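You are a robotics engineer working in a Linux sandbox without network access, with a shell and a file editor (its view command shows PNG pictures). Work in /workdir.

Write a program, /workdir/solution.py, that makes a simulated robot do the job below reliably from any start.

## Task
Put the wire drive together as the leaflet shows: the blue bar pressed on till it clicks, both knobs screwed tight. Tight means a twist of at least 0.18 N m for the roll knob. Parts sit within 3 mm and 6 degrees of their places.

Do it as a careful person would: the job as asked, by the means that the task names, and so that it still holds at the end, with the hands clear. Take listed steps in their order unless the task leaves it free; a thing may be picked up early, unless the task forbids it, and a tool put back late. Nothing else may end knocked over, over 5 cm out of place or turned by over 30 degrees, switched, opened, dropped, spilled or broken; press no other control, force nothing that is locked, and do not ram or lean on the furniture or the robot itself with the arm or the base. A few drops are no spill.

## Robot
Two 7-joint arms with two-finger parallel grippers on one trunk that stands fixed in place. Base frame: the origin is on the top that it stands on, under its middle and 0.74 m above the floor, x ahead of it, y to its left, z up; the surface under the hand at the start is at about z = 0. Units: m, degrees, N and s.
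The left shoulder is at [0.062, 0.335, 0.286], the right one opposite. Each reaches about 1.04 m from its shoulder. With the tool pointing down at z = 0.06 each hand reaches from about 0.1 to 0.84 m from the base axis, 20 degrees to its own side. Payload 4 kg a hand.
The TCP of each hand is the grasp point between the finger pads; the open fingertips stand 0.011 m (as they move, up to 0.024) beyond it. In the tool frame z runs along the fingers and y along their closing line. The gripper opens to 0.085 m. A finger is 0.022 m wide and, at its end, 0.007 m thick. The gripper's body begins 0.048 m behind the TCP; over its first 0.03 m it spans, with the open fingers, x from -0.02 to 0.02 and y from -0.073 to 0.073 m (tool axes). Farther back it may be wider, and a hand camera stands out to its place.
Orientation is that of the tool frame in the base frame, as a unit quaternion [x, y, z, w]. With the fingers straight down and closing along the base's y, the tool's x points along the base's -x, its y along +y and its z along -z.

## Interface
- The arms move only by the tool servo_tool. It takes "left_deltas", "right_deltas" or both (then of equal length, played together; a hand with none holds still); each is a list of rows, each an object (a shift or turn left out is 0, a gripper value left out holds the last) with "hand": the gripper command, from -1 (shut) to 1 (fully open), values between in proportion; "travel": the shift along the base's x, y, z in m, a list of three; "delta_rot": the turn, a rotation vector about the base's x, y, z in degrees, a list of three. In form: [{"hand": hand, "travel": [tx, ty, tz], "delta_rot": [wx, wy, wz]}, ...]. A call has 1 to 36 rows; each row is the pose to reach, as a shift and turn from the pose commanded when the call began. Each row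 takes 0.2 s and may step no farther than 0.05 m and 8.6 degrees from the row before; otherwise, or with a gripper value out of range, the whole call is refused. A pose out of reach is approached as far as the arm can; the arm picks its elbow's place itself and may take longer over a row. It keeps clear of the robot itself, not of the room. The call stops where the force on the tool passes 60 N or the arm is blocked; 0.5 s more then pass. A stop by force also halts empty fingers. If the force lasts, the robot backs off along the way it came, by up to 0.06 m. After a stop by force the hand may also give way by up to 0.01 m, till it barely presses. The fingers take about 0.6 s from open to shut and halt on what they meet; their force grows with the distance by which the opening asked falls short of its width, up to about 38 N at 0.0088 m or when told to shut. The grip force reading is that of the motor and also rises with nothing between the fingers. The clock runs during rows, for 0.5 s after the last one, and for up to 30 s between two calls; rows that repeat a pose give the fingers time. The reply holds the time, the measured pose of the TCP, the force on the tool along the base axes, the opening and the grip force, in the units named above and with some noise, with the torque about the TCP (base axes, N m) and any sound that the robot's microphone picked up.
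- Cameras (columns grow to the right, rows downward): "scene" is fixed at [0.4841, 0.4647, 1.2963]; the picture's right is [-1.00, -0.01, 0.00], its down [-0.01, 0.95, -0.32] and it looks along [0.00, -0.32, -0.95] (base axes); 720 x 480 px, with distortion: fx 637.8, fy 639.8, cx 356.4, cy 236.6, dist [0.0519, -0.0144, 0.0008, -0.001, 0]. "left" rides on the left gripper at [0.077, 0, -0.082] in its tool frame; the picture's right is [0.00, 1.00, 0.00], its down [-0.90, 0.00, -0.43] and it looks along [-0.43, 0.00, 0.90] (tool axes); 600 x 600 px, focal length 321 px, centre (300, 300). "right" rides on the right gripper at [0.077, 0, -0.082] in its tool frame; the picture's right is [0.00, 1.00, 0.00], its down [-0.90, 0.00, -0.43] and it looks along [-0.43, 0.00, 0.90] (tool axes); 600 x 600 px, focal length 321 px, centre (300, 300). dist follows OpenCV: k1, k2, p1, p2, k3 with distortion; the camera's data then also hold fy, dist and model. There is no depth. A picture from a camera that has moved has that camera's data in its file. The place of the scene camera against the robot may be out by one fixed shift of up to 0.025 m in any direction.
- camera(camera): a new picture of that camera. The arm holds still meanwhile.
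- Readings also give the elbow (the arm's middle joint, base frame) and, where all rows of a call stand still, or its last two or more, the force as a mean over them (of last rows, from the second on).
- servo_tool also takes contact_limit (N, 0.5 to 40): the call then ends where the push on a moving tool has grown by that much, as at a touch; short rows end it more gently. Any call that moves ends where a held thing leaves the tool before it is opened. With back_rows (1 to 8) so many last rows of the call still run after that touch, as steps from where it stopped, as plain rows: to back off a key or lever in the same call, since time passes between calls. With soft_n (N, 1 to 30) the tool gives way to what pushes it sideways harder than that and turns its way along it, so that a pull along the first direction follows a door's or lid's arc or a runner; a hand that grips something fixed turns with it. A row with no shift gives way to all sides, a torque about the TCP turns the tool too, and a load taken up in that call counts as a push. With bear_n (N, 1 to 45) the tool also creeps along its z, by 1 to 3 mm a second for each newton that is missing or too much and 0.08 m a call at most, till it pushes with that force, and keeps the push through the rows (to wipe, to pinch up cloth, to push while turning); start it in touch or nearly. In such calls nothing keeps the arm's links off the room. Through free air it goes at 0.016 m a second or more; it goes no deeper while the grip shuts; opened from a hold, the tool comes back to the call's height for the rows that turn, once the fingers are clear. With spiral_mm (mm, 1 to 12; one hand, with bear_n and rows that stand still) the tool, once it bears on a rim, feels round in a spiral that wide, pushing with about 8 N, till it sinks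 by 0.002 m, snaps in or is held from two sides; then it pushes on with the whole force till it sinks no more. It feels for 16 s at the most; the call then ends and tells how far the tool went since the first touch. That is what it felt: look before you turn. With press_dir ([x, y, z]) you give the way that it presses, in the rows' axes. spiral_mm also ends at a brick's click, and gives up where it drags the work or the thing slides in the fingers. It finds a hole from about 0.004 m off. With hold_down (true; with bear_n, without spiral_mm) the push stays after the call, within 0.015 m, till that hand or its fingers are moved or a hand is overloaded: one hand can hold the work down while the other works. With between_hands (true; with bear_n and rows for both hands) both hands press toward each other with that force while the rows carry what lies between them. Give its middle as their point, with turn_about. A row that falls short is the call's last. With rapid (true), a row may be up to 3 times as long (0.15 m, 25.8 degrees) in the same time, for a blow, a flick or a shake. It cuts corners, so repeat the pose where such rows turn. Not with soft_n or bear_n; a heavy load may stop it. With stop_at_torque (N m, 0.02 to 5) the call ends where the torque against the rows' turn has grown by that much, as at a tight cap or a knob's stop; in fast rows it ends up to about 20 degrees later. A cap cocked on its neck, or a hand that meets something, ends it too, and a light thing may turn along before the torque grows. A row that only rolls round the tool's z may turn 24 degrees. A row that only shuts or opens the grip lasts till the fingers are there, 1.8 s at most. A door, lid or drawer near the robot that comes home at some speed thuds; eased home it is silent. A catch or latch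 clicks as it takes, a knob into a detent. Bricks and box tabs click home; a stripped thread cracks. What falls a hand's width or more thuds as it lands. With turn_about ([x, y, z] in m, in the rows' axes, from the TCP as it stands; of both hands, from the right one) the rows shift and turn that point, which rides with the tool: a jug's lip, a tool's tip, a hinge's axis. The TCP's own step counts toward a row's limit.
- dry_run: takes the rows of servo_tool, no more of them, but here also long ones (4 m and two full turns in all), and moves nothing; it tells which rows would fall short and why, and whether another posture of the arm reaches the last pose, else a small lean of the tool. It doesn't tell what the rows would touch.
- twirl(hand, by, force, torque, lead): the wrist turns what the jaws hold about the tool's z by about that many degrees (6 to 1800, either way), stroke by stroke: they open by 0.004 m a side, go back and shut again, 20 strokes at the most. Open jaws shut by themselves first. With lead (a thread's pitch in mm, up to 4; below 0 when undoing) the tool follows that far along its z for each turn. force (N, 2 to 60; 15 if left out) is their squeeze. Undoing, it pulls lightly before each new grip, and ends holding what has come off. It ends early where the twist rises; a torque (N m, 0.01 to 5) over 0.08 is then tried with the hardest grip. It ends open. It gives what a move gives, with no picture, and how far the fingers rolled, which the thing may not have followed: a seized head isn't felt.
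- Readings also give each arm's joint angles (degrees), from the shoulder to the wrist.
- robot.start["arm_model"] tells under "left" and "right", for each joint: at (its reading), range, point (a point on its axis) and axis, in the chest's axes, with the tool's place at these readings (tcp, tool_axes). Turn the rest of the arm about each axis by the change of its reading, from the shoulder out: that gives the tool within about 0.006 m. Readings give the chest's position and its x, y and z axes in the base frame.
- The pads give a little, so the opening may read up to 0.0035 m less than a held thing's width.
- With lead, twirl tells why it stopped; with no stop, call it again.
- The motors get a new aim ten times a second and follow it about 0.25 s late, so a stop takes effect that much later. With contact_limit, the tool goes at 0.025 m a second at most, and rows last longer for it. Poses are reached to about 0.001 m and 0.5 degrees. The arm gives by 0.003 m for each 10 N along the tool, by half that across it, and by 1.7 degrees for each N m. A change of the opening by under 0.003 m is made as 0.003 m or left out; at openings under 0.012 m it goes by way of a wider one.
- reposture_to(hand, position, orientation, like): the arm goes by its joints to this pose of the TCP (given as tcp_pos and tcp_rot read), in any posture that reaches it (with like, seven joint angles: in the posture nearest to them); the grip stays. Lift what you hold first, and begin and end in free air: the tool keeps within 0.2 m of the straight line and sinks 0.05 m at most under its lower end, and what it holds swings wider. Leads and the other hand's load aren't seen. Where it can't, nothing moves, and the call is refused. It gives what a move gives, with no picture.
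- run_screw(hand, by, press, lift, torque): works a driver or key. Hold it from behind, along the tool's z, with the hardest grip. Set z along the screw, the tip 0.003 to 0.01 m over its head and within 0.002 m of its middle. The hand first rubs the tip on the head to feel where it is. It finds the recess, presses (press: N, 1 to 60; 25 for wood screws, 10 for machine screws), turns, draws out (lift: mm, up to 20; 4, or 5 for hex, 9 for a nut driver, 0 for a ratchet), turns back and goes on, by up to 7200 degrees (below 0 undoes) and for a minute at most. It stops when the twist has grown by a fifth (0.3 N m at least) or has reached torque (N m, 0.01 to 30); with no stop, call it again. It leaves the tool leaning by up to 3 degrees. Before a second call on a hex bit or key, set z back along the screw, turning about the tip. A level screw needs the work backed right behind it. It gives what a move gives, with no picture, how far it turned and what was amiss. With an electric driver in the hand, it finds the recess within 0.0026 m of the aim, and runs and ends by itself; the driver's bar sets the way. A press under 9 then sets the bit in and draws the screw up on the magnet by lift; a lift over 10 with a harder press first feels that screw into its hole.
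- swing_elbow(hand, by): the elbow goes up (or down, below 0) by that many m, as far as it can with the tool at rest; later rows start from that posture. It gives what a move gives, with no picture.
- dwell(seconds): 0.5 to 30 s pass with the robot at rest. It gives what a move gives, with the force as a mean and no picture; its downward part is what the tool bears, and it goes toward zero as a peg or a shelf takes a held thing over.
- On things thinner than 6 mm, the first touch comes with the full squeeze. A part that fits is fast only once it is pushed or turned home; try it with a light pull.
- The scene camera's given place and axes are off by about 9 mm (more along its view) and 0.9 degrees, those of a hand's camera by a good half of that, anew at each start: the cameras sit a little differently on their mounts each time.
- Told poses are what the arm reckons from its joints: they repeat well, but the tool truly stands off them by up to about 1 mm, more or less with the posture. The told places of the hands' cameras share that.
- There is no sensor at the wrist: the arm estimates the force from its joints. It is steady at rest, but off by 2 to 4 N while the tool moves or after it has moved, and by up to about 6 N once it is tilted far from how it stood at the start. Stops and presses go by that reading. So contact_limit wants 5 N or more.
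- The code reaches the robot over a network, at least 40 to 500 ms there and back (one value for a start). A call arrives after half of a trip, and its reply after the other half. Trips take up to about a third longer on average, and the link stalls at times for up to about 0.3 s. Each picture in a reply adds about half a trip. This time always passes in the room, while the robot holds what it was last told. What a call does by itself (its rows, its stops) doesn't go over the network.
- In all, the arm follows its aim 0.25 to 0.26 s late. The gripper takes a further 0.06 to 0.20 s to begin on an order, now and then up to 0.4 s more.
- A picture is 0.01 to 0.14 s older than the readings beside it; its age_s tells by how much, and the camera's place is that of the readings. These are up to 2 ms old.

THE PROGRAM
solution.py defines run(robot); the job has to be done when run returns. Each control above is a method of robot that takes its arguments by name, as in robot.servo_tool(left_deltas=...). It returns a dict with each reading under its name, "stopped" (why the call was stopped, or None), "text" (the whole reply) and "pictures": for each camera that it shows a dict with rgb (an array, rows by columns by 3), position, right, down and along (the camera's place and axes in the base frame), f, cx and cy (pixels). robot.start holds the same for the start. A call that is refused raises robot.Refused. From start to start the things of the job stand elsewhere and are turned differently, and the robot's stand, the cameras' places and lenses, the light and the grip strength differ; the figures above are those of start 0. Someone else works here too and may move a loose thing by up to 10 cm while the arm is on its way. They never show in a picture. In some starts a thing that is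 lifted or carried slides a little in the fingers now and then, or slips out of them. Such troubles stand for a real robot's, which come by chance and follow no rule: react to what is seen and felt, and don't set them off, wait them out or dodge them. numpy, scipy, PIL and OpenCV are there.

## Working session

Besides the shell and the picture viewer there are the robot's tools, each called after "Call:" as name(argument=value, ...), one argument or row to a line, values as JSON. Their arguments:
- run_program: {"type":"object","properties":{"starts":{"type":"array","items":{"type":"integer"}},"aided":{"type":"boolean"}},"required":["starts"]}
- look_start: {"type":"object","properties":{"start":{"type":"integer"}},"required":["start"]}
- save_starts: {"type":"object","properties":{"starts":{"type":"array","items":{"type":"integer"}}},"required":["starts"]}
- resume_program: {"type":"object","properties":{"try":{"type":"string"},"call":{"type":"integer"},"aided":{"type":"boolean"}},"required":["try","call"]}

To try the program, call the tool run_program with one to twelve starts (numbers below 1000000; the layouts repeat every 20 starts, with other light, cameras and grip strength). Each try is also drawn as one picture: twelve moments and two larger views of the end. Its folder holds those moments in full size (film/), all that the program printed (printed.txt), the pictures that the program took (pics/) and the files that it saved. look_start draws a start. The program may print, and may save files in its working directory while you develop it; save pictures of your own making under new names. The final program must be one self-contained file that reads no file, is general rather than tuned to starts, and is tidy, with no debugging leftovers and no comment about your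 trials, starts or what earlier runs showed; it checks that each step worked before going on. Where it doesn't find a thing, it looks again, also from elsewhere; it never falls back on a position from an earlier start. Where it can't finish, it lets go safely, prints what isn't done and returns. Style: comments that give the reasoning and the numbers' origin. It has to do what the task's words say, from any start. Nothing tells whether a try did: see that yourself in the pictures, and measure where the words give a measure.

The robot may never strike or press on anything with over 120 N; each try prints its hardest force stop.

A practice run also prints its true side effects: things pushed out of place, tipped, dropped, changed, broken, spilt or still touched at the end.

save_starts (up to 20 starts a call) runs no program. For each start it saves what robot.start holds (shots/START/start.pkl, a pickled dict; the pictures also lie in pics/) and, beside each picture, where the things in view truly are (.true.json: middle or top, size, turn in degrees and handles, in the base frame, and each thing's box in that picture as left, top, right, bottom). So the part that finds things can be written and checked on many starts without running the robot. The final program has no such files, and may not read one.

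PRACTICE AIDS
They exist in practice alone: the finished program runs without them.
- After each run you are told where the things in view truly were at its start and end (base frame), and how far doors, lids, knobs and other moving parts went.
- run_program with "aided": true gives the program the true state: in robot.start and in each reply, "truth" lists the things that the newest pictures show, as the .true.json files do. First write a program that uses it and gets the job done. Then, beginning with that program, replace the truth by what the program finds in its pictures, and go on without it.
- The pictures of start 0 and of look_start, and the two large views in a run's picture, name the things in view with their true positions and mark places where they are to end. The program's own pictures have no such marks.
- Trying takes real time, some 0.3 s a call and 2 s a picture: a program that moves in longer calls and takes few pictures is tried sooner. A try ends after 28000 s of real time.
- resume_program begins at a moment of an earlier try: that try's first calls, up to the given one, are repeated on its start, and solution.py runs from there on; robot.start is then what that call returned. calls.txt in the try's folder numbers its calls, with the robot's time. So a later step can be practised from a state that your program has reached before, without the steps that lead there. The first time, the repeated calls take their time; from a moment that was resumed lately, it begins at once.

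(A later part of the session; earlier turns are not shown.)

View /workdir/pics/s1.png

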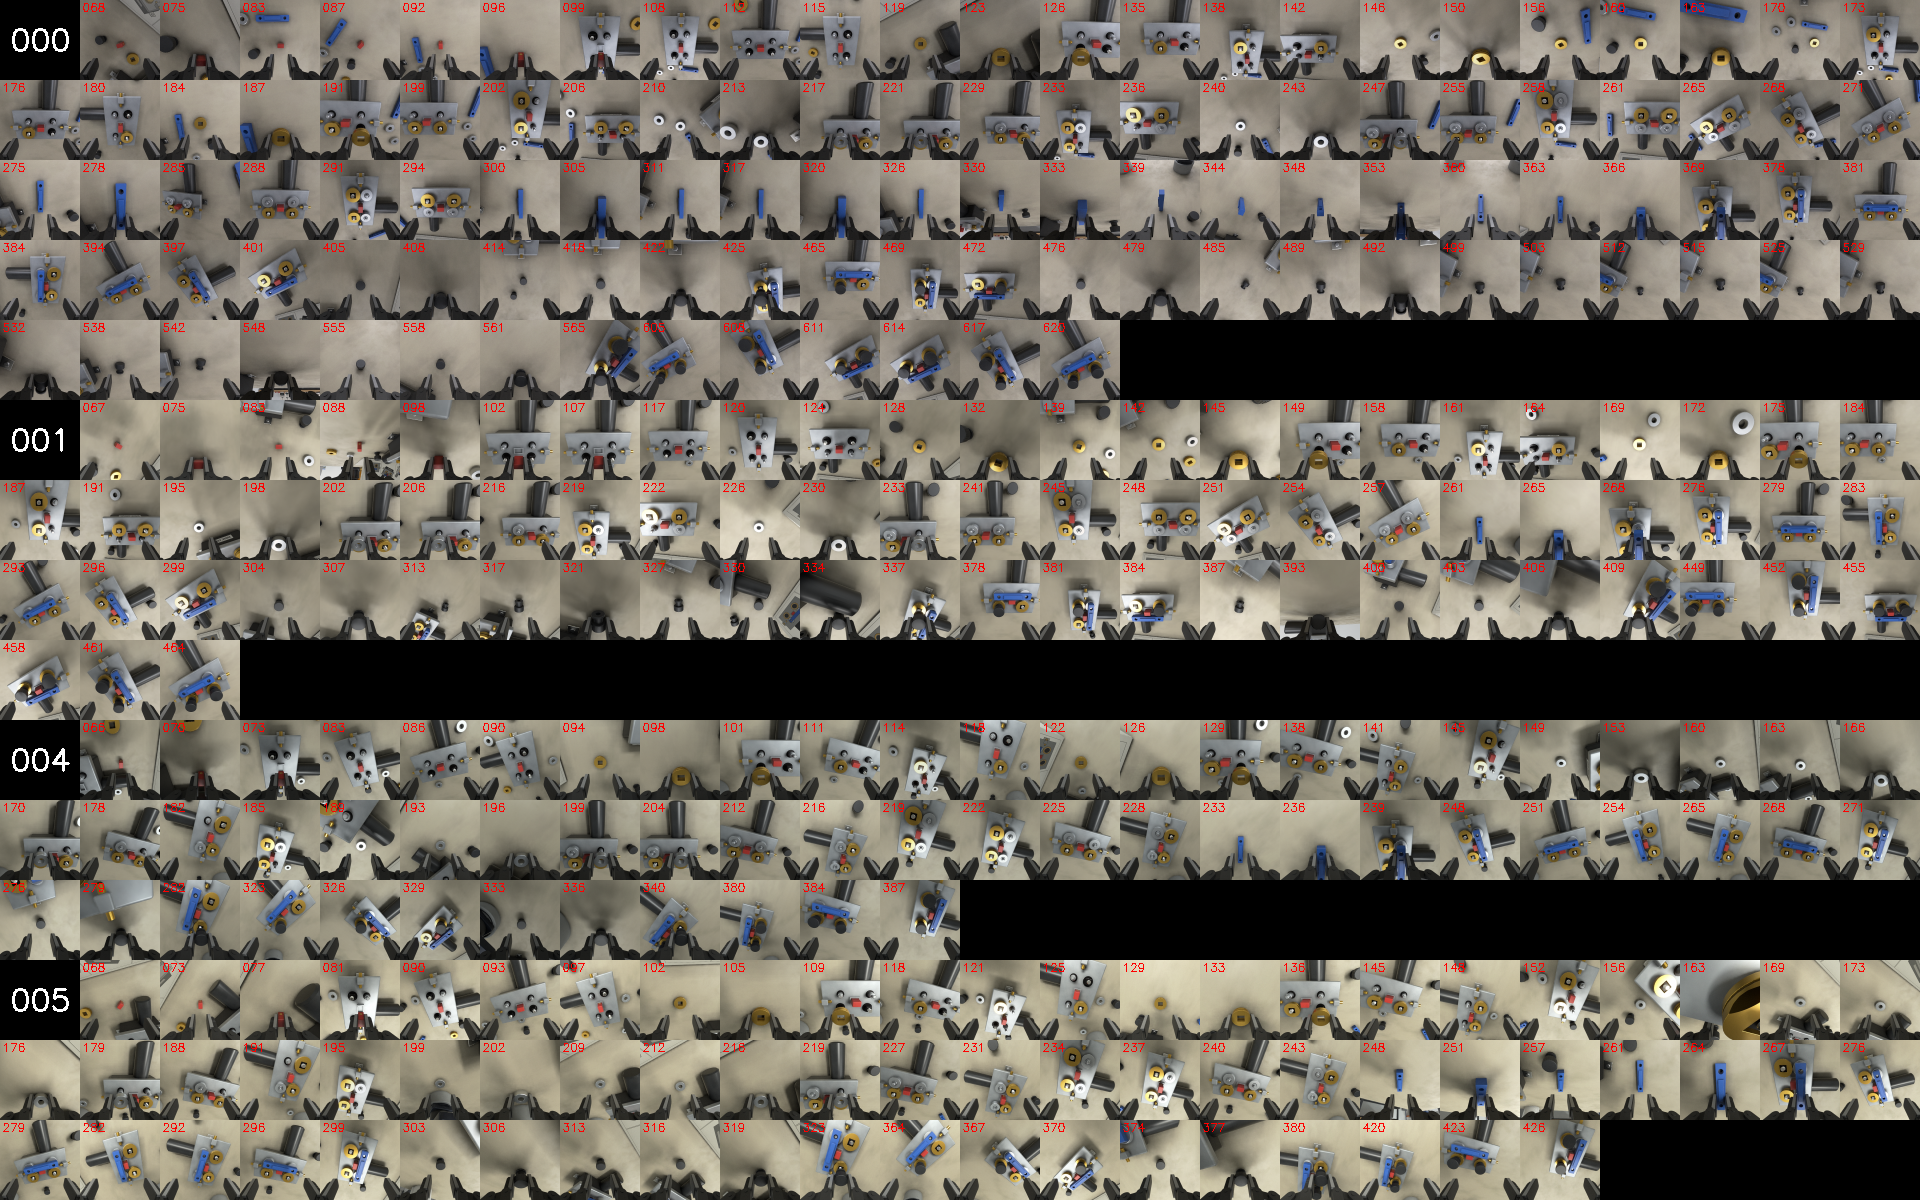

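Call:
run_program(
  starts=[2109,2097,2013,2085,2083,2055,2025,2062,2086,2024,2110,2079],
)

```text
start 2109: the program ran to its end; ended at 1111 s after 418 calls; force stops 0; side effects: none; picture: runs/046_start2109/film.png
truly, at the start (base frame, m): drive roll middle [0.693, 0.01, 0.006], turned 75.0 degrees; pressure roll middle [0.572, -0.1, 0.006], turned 59.0 degrees; drive roll middle [0.372, 0.192, 0.006], turned -68.0 degrees; pressure roll middle [0.429, -0.136, 0.006], turned -72.0 degrees; wire guide middle [0.562, -0.158, 0.013], turned 127.0 degrees; roll knob middle [0.876, -0.02, 0.016], turned 102.0 degrees; roll knob middle [0.328, 0.032, 0.016], turned -150.0 degrees; keeper bar middle [0.206, -0.007, 0.008], turned -24.0 degrees; leaflet middle [0.446, -0.308, 0.133], turned 173.0 degrees
truly, at the end (base frame, m): drive roll middle [0.564, 0.019, 0.067], turned 89.0 degrees; pressure roll middle [0.564, -0.016, 0.067], turned -74.0 degrees; drive roll middle [0.496, 0.019, 0.067], turned -90.0 degrees; pressure roll middle [0.496, -0.015, 0.067], turned 165.0 degrees; wire guide middle [0.53, 0.0, 0.071], turned 180.0 degrees; roll knob middle [0.496, 0.019, 0.088], turned 94.0 degrees; roll knob middle [0.564, 0.019, 0.088], turned 94.0 degrees; keeper bar middle [0.53, -0.016, 0.082], turned 0.0 degrees; leaflet middle [0.446, -0.308, 0.133], turned 173.0 degrees

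start 2097: the program ran to its end; ended at 1037 s after 387 calls; force stops 0; side effects: none; picture: runs/046_start2097/film.png
truly, at the start (base frame, m): drive roll middle [0.718, 0.244, 0.006], turned 159.0 degrees; pressure roll middle [0.559, 0.105, 0.006], turned 66.0 degrees; drive roll middle [0.482, -0.075, 0.006], turned 86.0 degrees; pressure roll middle [0.222, -0.125, 0.006], turned -31.0 degrees; wire guide middle [0.606, -0.086, 0.013], turned 125.0 degrees; roll knob middle [0.695, -0.114, 0.016], turned 45.0 degrees; roll knob middle [0.423, -0.109, 0.016], turned 74.0 degrees; keeper bar middle [0.34, 0.037, 0.008], turned 161.0 degrees; leaflet middle [0.469, -0.299, 0.133], turned 178.0 degrees
truly, at the end (base frame, m): drive roll middle [0.546, 0.019, 0.067], turned -1.0 degrees; pressure roll middle [0.614, -0.016, 0.067], turned 75.0 degrees; drive roll middle [0.614, 0.019, 0.067], turned 88.0 degrees; pressure roll middle [0.546, -0.016, 0.067], turned -142.0 degrees; wire guide middle [0.58, 0.0, 0.071], turned -180.0 degrees; roll knob middle [0.614, 0.019, 0.088], turned -100.0 degrees; roll knob middle [0.546, 0.019, 0.088], turned -56.0 degrees; keeper bar middle [0.58, -0.016, 0.082], turned 180.0 degrees; leaflet middle [0.469, -0.299, 0.133], turned 178.0 degrees

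start 2013: the program ran to its end; ended at 1254 s after 558 calls; force stops 0; side effects: none; picture: runs/046_start2013/film.png
truly, at the start (base frame, m): drive roll middle [0.731, 0.129, 0.006], turned 50.0 degrees; pressure roll middle [0.589, 0.107, 0.006], turned -5.0 degrees; drive roll middle [0.342, -0.028, 0.006], turned -5.0 degrees; pressure roll middle [0.306, -0.15, 0.006], turned 103.0 degrees; wire guide middle [0.744, 0.02, 0.013], turned 43.0 degrees; roll knob middle [0.688, 0.22, 0.016], turned -134.0 degrees; roll knob middle [0.516, 0.255, 0.016], turned 158.0 degrees; keeper bar middle [0.26, 0.014, 0.008], turned -20.0 degrees; leaflet middle [0.612, -0.245, 0.133], turned -171.0 degrees
truly, at the end (base frame, m): drive roll middle [0.614, 0.019, 0.067], turned 89.0 degrees; pressure roll middle [0.614, -0.015, 0.067], turned -164.0 degrees; drive roll middle [0.546, 0.019, 0.067], turned -92.0 degrees; pressure roll middle [0.546, -0.016, 0.067], turned 106.0 degrees; wire guide middle [0.58, 0.0, 0.071], turned 1.0 degrees; roll knob middle [0.614, 0.019, 0.088], turned 165.0 degrees; roll knob middle [0.546, 0.019, 0.088], turned -96.0 degrees; keeper bar middle [0.58, -0.015, 0.082], turned 0.0 degrees; leaflet middle [0.612, -0.245, 0.133], turned -171.0 degrees

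start 2085: the program ran to its end; ended at 1061 s after 390 calls; force stops 0; side effects: none; picture: runs/046_start2085/film.png
truly, at the start (base frame, m): drive roll middle [0.234, 0.148, 0.006], turned 132.0 degrees; pressure roll middle [0.082, 0.028, 0.006], turned -144.0 degrees; drive roll middle [0.416, -0.18, 0.006], turned 154.0 degrees; pressure roll middle [0.185, -0.099, 0.006], turned -76.0 degrees; wire guide middle [0.319, 0.063, 0.013], turned 173.0 degrees; roll knob middle [0.151, -0.144, 0.016], turned -150.0 degrees; roll knob middle [0.396, -0.098, 0.016], turned -38.0 degrees; keeper bar middle [0.289, -0.314, 0.008], turned -92.0 degrees; leaflet middle [0.492, 0.155, 0.133], turned -47.0 degrees
truly, at the end (base frame, m): drive roll middle [0.224, -0.039, 0.067], turned 133.0 degrees; pressure roll middle [0.297, -0.063, 0.067], turned -123.0 degrees; drive roll middle [0.272, -0.087, 0.067], turned -136.0 degrees; pressure roll middle [0.249, -0.014, 0.067], turned -14.0 degrees; wire guide middle [0.262, -0.05, 0.071], turned -45.0 degrees; roll knob middle [0.224, -0.039, 0.088], turned 68.0 degrees; roll knob middle [0.272, -0.087, 0.088], turned 113.0 degrees; keeper bar middle [0.273, -0.039, 0.082], turned -45.0 degrees; leaflet middle [0.492, 0.155, 0.133], turned -47.0 degrees

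start 2083: the program ran to its end; ended at 1051 s after 422 calls; force stops 0; side effects: none; picture: runs/046_start2083/film.png
truly, at the start (base frame, m): drive roll middle [0.769, -0.016, 0.006], turned -126.0 degrees; pressure roll middle [0.388, -0.121, 0.006], turned -38.0 degrees; drive roll middle [0.418, -0.057, 0.006], turned -139.0 degrees; pressure roll middle [0.665, -0.004, 0.006], turned -24.0 degrees; wire guide middle [0.618, 0.169, 0.013], turned 60.0 degrees; roll knob middle [0.708, 0.087, 0.016], turned 16.0 degrees; roll knob middle [0.54, -0.109, 0.016], turned 33.0 degrees; keeper bar middle [0.268, 0.137, 0.008], turned -10.0 degrees; leaflet middle [0.536, -0.309, 0.133], turned 172.0 degrees
truly, at the end (base frame, m): drive roll middle [0.496, 0.019, 0.067], turned -92.0 degrees; pressure roll middle [0.496, -0.016, 0.067], turned -163.0 degrees; drive roll middle [0.564, 0.019, 0.067], turned -92.0 degrees; pressure roll middle [0.564, -0.016, 0.067], turned -166.0 degrees; wire guide middle [0.53, 0.0, 0.071], turned 0.0 degrees; roll knob middle [0.496, 0.019, 0.088], turned -100.0 degrees; roll knob middle [0.564, 0.019, 0.088], turned -84.0 degrees; keeper bar middle [0.53, -0.016, 0.082], turned 0.0 degrees; leaflet middle [0.536, -0.309, 0.133], turned 172.0 degrees

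start 2055: the program ran to its end; ended at 1030 s after 399 calls; force stops 0; side effects: none; picture: runs/046_start2055/film.png
truly, at the start (base frame, m): drive roll middle [0.742, 0.103, 0.006], turned -121.0 degrees; pressure roll middle [0.702, -0.006, 0.006], turned 110.0 degrees; drive roll middle [0.547, 0.114, 0.006], turned -115.0 degrees; pressure roll middle [0.309, -0.027, 0.006], turned -14.0 degrees; wire guide middle [0.689, -0.061, 0.013], turned 150.0 degrees; roll knob middle [0.739, -0.109, 0.016], turned -44.0 degrees; roll knob middle [0.539, -0.099, 0.016], turned -76.0 degrees; keeper bar middle [0.348, -0.09, 0.008], turned 9.0 degrees; leaflet middle [0.563, -0.274, 0.133], turned -176.0 degrees
truly, at the end (base frame, m): drive roll middle [0.496, 0.019, 0.067], turned 179.0 degrees; pressure roll middle [0.564, -0.016, 0.067], turned -49.0 degrees; drive roll middle [0.564, 0.019, 0.067], turned -91.0 degrees; pressure roll middle [0.496, -0.016, 0.067], turned -138.0 degrees; wire guide middle [0.53, 0.0, 0.071], turned 180.0 degrees; roll knob middle [0.496, 0.019, 0.088], turned -15.0 degrees; roll knob middle [0.564, 0.019, 0.088], turned -155.0 degrees; keeper bar middle [0.53, -0.016, 0.082], turned 180.0 degrees; leaflet middle [0.563, -0.274, 0.133], turned -176.0 degrees

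start 2025: the program ran to its end; ended at 1202 s after 494 calls; force stops 0; side effects: none; picture: runs/046_start2025/film.png
truly, at the start (base frame, m): drive roll middle [0.234, 0.148, 0.006], turned 132.0 degrees; pressure roll middle [0.082, 0.028, 0.006], turned -144.0 degrees; drive roll middle [0.416, -0.18, 0.006], turned 154.0 degrees; pressure roll middle [0.185, -0.099, 0.006], turned -76.0 degrees; wire guide middle [0.319, 0.063, 0.013], turned 173.0 degrees; roll knob middle [0.151, -0.144, 0.016], turned -150.0 degrees; roll knob middle [0.396, -0.098, 0.016], turned -38.0 degrees; keeper bar middle [0.289, -0.314, 0.008], turned -92.0 degrees; leaflet middle [0.492, 0.155, 0.133], turned -47.0 degrees
truly, at the end (base frame, m): drive roll middle [0.224, -0.039, 0.067], turned 132.0 degrees; pressure roll middle [0.297, -0.063, 0.067], turned -127.0 degrees; drive roll middle [0.272, -0.087, 0.067], turned 133.0 degrees; pressure roll middle [0.249, -0.014, 0.067], turned -73.0 degrees; wire guide middle [0.261, -0.049, 0.071], turned -46.0 degrees; roll knob middle [0.224, -0.039, 0.088], turned 62.0 degrees; roll knob middle [0.272, -0.087, 0.088], turned 145.0 degrees; keeper bar middle [0.273, -0.039, 0.082], turned -45.0 degrees; leaflet middle [0.492, 0.155, 0.133], turned -47.0 degrees

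start 2062: the program ran to its end; ended at 1098 s after 398 calls; force stops 0; side effects: none; picture: runs/046_start2062/film.png
truly, at the start (base frame, m): drive roll middle [0.453, 0.261, 0.006], turned 3.0 degrees; pressure roll middle [0.387, 0.21, 0.006], turned 148.0 degrees; drive roll middle [0.283, 0.066, 0.006], turned 130.0 degrees; pressure roll middle [0.508, -0.076, 0.006], turned 44.0 degrees; wire guide middle [0.671, -0.016, 0.013], turned -108.0 degrees; roll knob middle [0.614, 0.039, 0.016], turned 156.0 degrees; roll knob middle [0.387, -0.105, 0.016], turned -101.0 degrees; keeper bar middle [0.175, -0.089, 0.008], turned -80.0 degrees; leaflet middle [0.454, -0.271, 0.133], turned -178.0 degrees
truly, at the end (base frame, m): drive roll middle [0.514, 0.069, 0.067], turned -2.0 degrees; pressure roll middle [0.514, 0.034, 0.067], turned -15.0 degrees; drive roll middle [0.446, 0.069, 0.067], turned -2.0 degrees; pressure roll middle [0.446, 0.034, 0.067], turned 15.0 degrees; wire guide middle [0.48, 0.05, 0.071], turned -1.0 degrees; roll knob middle [0.514, 0.069, 0.088], turned 100.0 degrees; roll knob middle [0.446, 0.069, 0.088], turned -133.0 degrees; keeper bar middle [0.48, 0.034, 0.082], turned 0.0 degrees; leaflet middle [0.454, -0.271, 0.133], turned -178.0 degrees

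start 2086: the program ran to its end; ended at 1043 s after 368 calls; force stops 0; side effects: none; picture: runs/046_start2086/film.png
truly, at the start (base frame, m): drive roll middle [0.655, 0.116, 0.006], turned 1.0 degrees; pressure roll middle [0.57, -0.118, 0.006], turned 176.0 degrees; drive roll middle [0.262, -0.059, 0.006], turned 129.0 degrees; pressure roll middle [0.454, 0.159, 0.006], turned -44.0 degrees; wire guide middle [0.619, -0.114, 0.013], turned 63.0 degrees; roll knob middle [0.566, 0.124, 0.016], turned 12.0 degrees; roll knob middle [0.516, -0.163, 0.016], turned 156.0 degrees; keeper bar middle [0.393, -0.113, 0.008], turned 99.0 degrees; leaflet middle [0.444, -0.315, 0.133], turned 177.0 degrees
truly, at the end (base frame, m): drive roll middle [0.564, 0.019, 0.067], turned -2.0 degrees; pressure roll middle [0.564, -0.016, 0.067], turned 44.0 degrees; drive roll middle [0.496, 0.019, 0.067], turned -2.0 degrees; pressure roll middle [0.496, -0.016, 0.067], turned 164.0 degrees; wire guide middle [0.53, 0.0, 0.071], turned 180.0 degrees; roll knob middle [0.564, 0.019, 0.088], turned -31.0 degrees; roll knob middle [0.496, 0.019, 0.088], turned 8.0 degrees; keeper bar middle [0.53, -0.016, 0.082], turned 180.0 degrees; leaflet middle [0.444, -0.315, 0.133], turned 177.0 degrees

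start 2024: the program ran to its end; ended at 1010 s after 393 calls; force stops 0; side effects: none; picture: runs/046_start2024/film.png
truly, at the start (base frame, m): drive roll middle [0.239, 0.116, 0.006], turned -47.0 degrees; pressure roll middle [0.38, -0.053, 0.006], turned -76.0 degrees; drive roll middle [0.492, -0.076, 0.006], turned -14.0 degrees; pressure roll middle [0.153, -0.104, 0.006], turned -166.0 degrees; wire guide middle [0.316, 0.049, 0.013], turned -52.0 degrees; roll knob middle [0.071, 0.095, 0.016], turned 103.0 degrees; roll knob middle [0.358, -0.152, 0.016], turned 146.0 degrees; keeper bar middle [0.382, -0.333, 0.008], turned -2.0 degrees; leaflet middle [0.491, 0.166, 0.133], turned -46.0 degrees
truly, at the end (base frame, m): drive roll middle [0.224, -0.039, 0.067], turned 43.0 degrees; pressure roll middle [0.297, -0.063, 0.067], turned -2.0 degrees; drive roll middle [0.272, -0.087, 0.067], turned 43.0 degrees; pressure roll middle [0.249, -0.014, 0.067], turned 118.0 degrees; wire guide middle [0.262, -0.049, 0.071], turned -45.0 degrees; roll knob middle [0.272, -0.087, 0.088], turned 116.0 degrees; roll knob middle [0.224, -0.039, 0.088], turned -48.0 degrees; keeper bar middle [0.273, -0.039, 0.082], turned 135.0 degrees; leaflet middle [0.491, 0.166, 0.133], turned -46.0 degrees

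start 2110: the program ran to its end; ended at 1074 s after 363 calls; force stops 0; side effects: none; picture: runs/046_start2110/film.png
truly, at the start (base frame, m): drive roll middle [0.764, 0.059, 0.006], turned -21.0 degrees; pressure roll middle [0.748, 0.253, 0.006], turned 37.0 degrees; drive roll middle [0.513, 0.145, 0.006], turned 155.0 degrees; pressure roll middle [0.44, 0.133, 0.006], turned 131.0 degrees; wire guide middle [0.716, 0.166, 0.013], turned -98.0 degrees; roll knob middle [0.731, -0.022, 0.016], turned -95.0 degrees; roll knob middle [0.672, -0.059, 0.016], turned 138.0 degrees; keeper bar middle [0.25, 0.03, 0.008], turned -68.0 degrees; leaflet middle [0.565, -0.221, 0.133], turned -173.0 degrees
truly, at the end (base frame, m): drive roll middle [0.546, 0.069, 0.067], turned 178.0 degrees; pressure roll middle [0.546, 0.034, 0.067], turned -131.0 degrees; drive roll middle [0.614, 0.069, 0.067], turned -2.0 degrees; pressure roll middle [0.614, 0.034, 0.067], turned -20.0 degrees; wire guide middle [0.58, 0.05, 0.071], turned 0.0 degrees; roll knob middle [0.546, 0.069, 0.088], turned -131.0 degrees; roll knob middle [0.614, 0.069, 0.088], turned -111.0 degrees; keeper bar middle [0.58, 0.034, 0.082], turned 0.0 degrees; leaflet middle [0.565, -0.221, 0.133], turned -173.0 degrees

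start 2079: the program ran to its end; ended at 1146 s after 480 calls; force stops 0; side effects: none; picture: runs/046_start2079/film.png
truly, at the start (base frame, m): drive roll middle [0.757, -0.002, 0.006], turned 173.0 degrees; pressure roll middle [0.634, 0.201, 0.006], turned 94.0 degrees; drive roll middle [0.381, 0.095, 0.006], turned 106.0 degrees; pressure roll middle [0.349, -0.001, 0.006], turned -16.0 degrees; wire guide middle [0.67, 0.037, 0.013], turned 159.0 degrees; roll knob middle [0.642, 0.133, 0.016], turned 7.0 degrees; roll knob middle [0.2, -0.095, 0.016], turned 6.0 degrees; keeper bar middle [0.605, -0.047, 0.008], turned 3.0 degrees; leaflet middle [0.526, -0.222, 0.133], turned -172.0 degrees
truly, at the end (base frame, m): drive roll middle [0.496, 0.069, 0.067], turned -2.0 degrees; pressure roll middle [0.564, 0.034, 0.067], turned -68.0 degrees; drive roll middle [0.564, 0.069, 0.067], turned 88.0 degrees; pressure roll middle [0.496, 0.034, 0.067], turned -140.0 degrees; wire guide middle [0.53, 0.05, 0.071], turned -179.0 degrees; roll knob middle [0.564, 0.069, 0.088], turned -75.0 degrees; roll knob middle [0.496, 0.069, 0.088], turned -151.0 degrees; keeper bar middle [0.53, 0.034, 0.082], turned 0.0 degrees; leaflet middle [0.526, -0.222, 0.133], turned -172.0 degrees
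```

```bash
cd /workdir; for d in runs/046_*; do echo "$d: $(wc -c < $d/printed.txt) $(cat $d/printed.txt | head -3)"; done; ls runs/046_start2013; head -30 runs/046_start2013/calls.txt; cat dev/sheet2.py
python3 dev/sheet2.py pics/s4.png 80 24 runs/046_start2109 runs/046_start2097 runs/046_start2013 runs/046_start2085
python3 dev/sheet2.py pics/s5.png 80 24 runs/046_start2083 runs/046_start2055 runs/046_start2025 runs/046_start2062
python3 dev/sheet2.py pics/s6.png 80 24 runs/046_start2086 runs/046_start2024 runs/046_start2110 runs/046_start2079
```

```text
runs/046_start2013: 0 
runs/046_start2024: 0 
runs/046_start2025: 0 
runs/046_start2055: 0 
runs/046_start2062: 0 
runs/046_start2079: 0 
runs/046_start2083: 0 
runs/046_start2085: 0 
runs/046_start2086: 0 
runs/046_start2097: 0 
runs/046_start2109: 0 
runs/046_start2110: 0 
calls.txt
film
film.png
pics
printed.txt
solution.py
1 1.4 s servo_tool
2 2.9 s servo_tool
3 4.9 s servo_tool
4 14.2 s reposture_to
5 15.8 s servo_tool
6 18.6 s reposture_to
7 20.2 s servo_tool
8 20.2 s camera
9 22.2 s servo_tool
10 22.3 s camera
11 24.4 s servo_tool
12 24.4 s camera
13 26.1 s servo_tool
14 26.1 s camera
15 28.2 s servo_tool
16 28.2 s camera
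17 30.3 s servo_tool
18 30.3 s camera
19 33.7 s servo_tool
20 37.3 s dry_run
21 40.3 s servo_tool
22 40.4 s camera
23 40.5 s dry_run
24 42.3 s servo_tool
25 42.4 s camera
26 42.5 s dry_run
27 46.1 s servo_tool
28 46.1 s camera
29 46.2 s dry_run
30 49.8 s servo_tool
# sheet2.py out size cols RUNDIR... : pictures after the set-up, one block a run
import sys,glob,cv2,numpy as np,os
out,s,cols=sys.argv[1],int(sys.argv[2]),int(sys.argv[3]); R=[]
for d in sys.argv[4:]:
    fs=sorted(glob.glob(d+'/pics/*.png'),key=lambda f:int(os.path.basename(f).split('_')[0]))[3+16:]
    T=[]
    for f in fs:
        im=cv2.resize(cv2.imread(f)[60:480,90:510],(s,s),interpolation=cv2.INTER_AREA); cv2.putText(im,os.path.basename(f).split('_')[0],(2,11),0,.38,(0,0,255),1); T.append(im)
    t=np.zeros_like(T[0]); cv2.putText(t,d[-3:],(10,50),0,1,(255,255,255),2); T=[t]+T
    while len(T)%cols: T.append(np.zeros_like(T[0]))
    R+=[np.hstack(T[i:i+cols]) for i in range(0,len(T),cols)]
cv2.imwrite(out,np.vstack(R))
```

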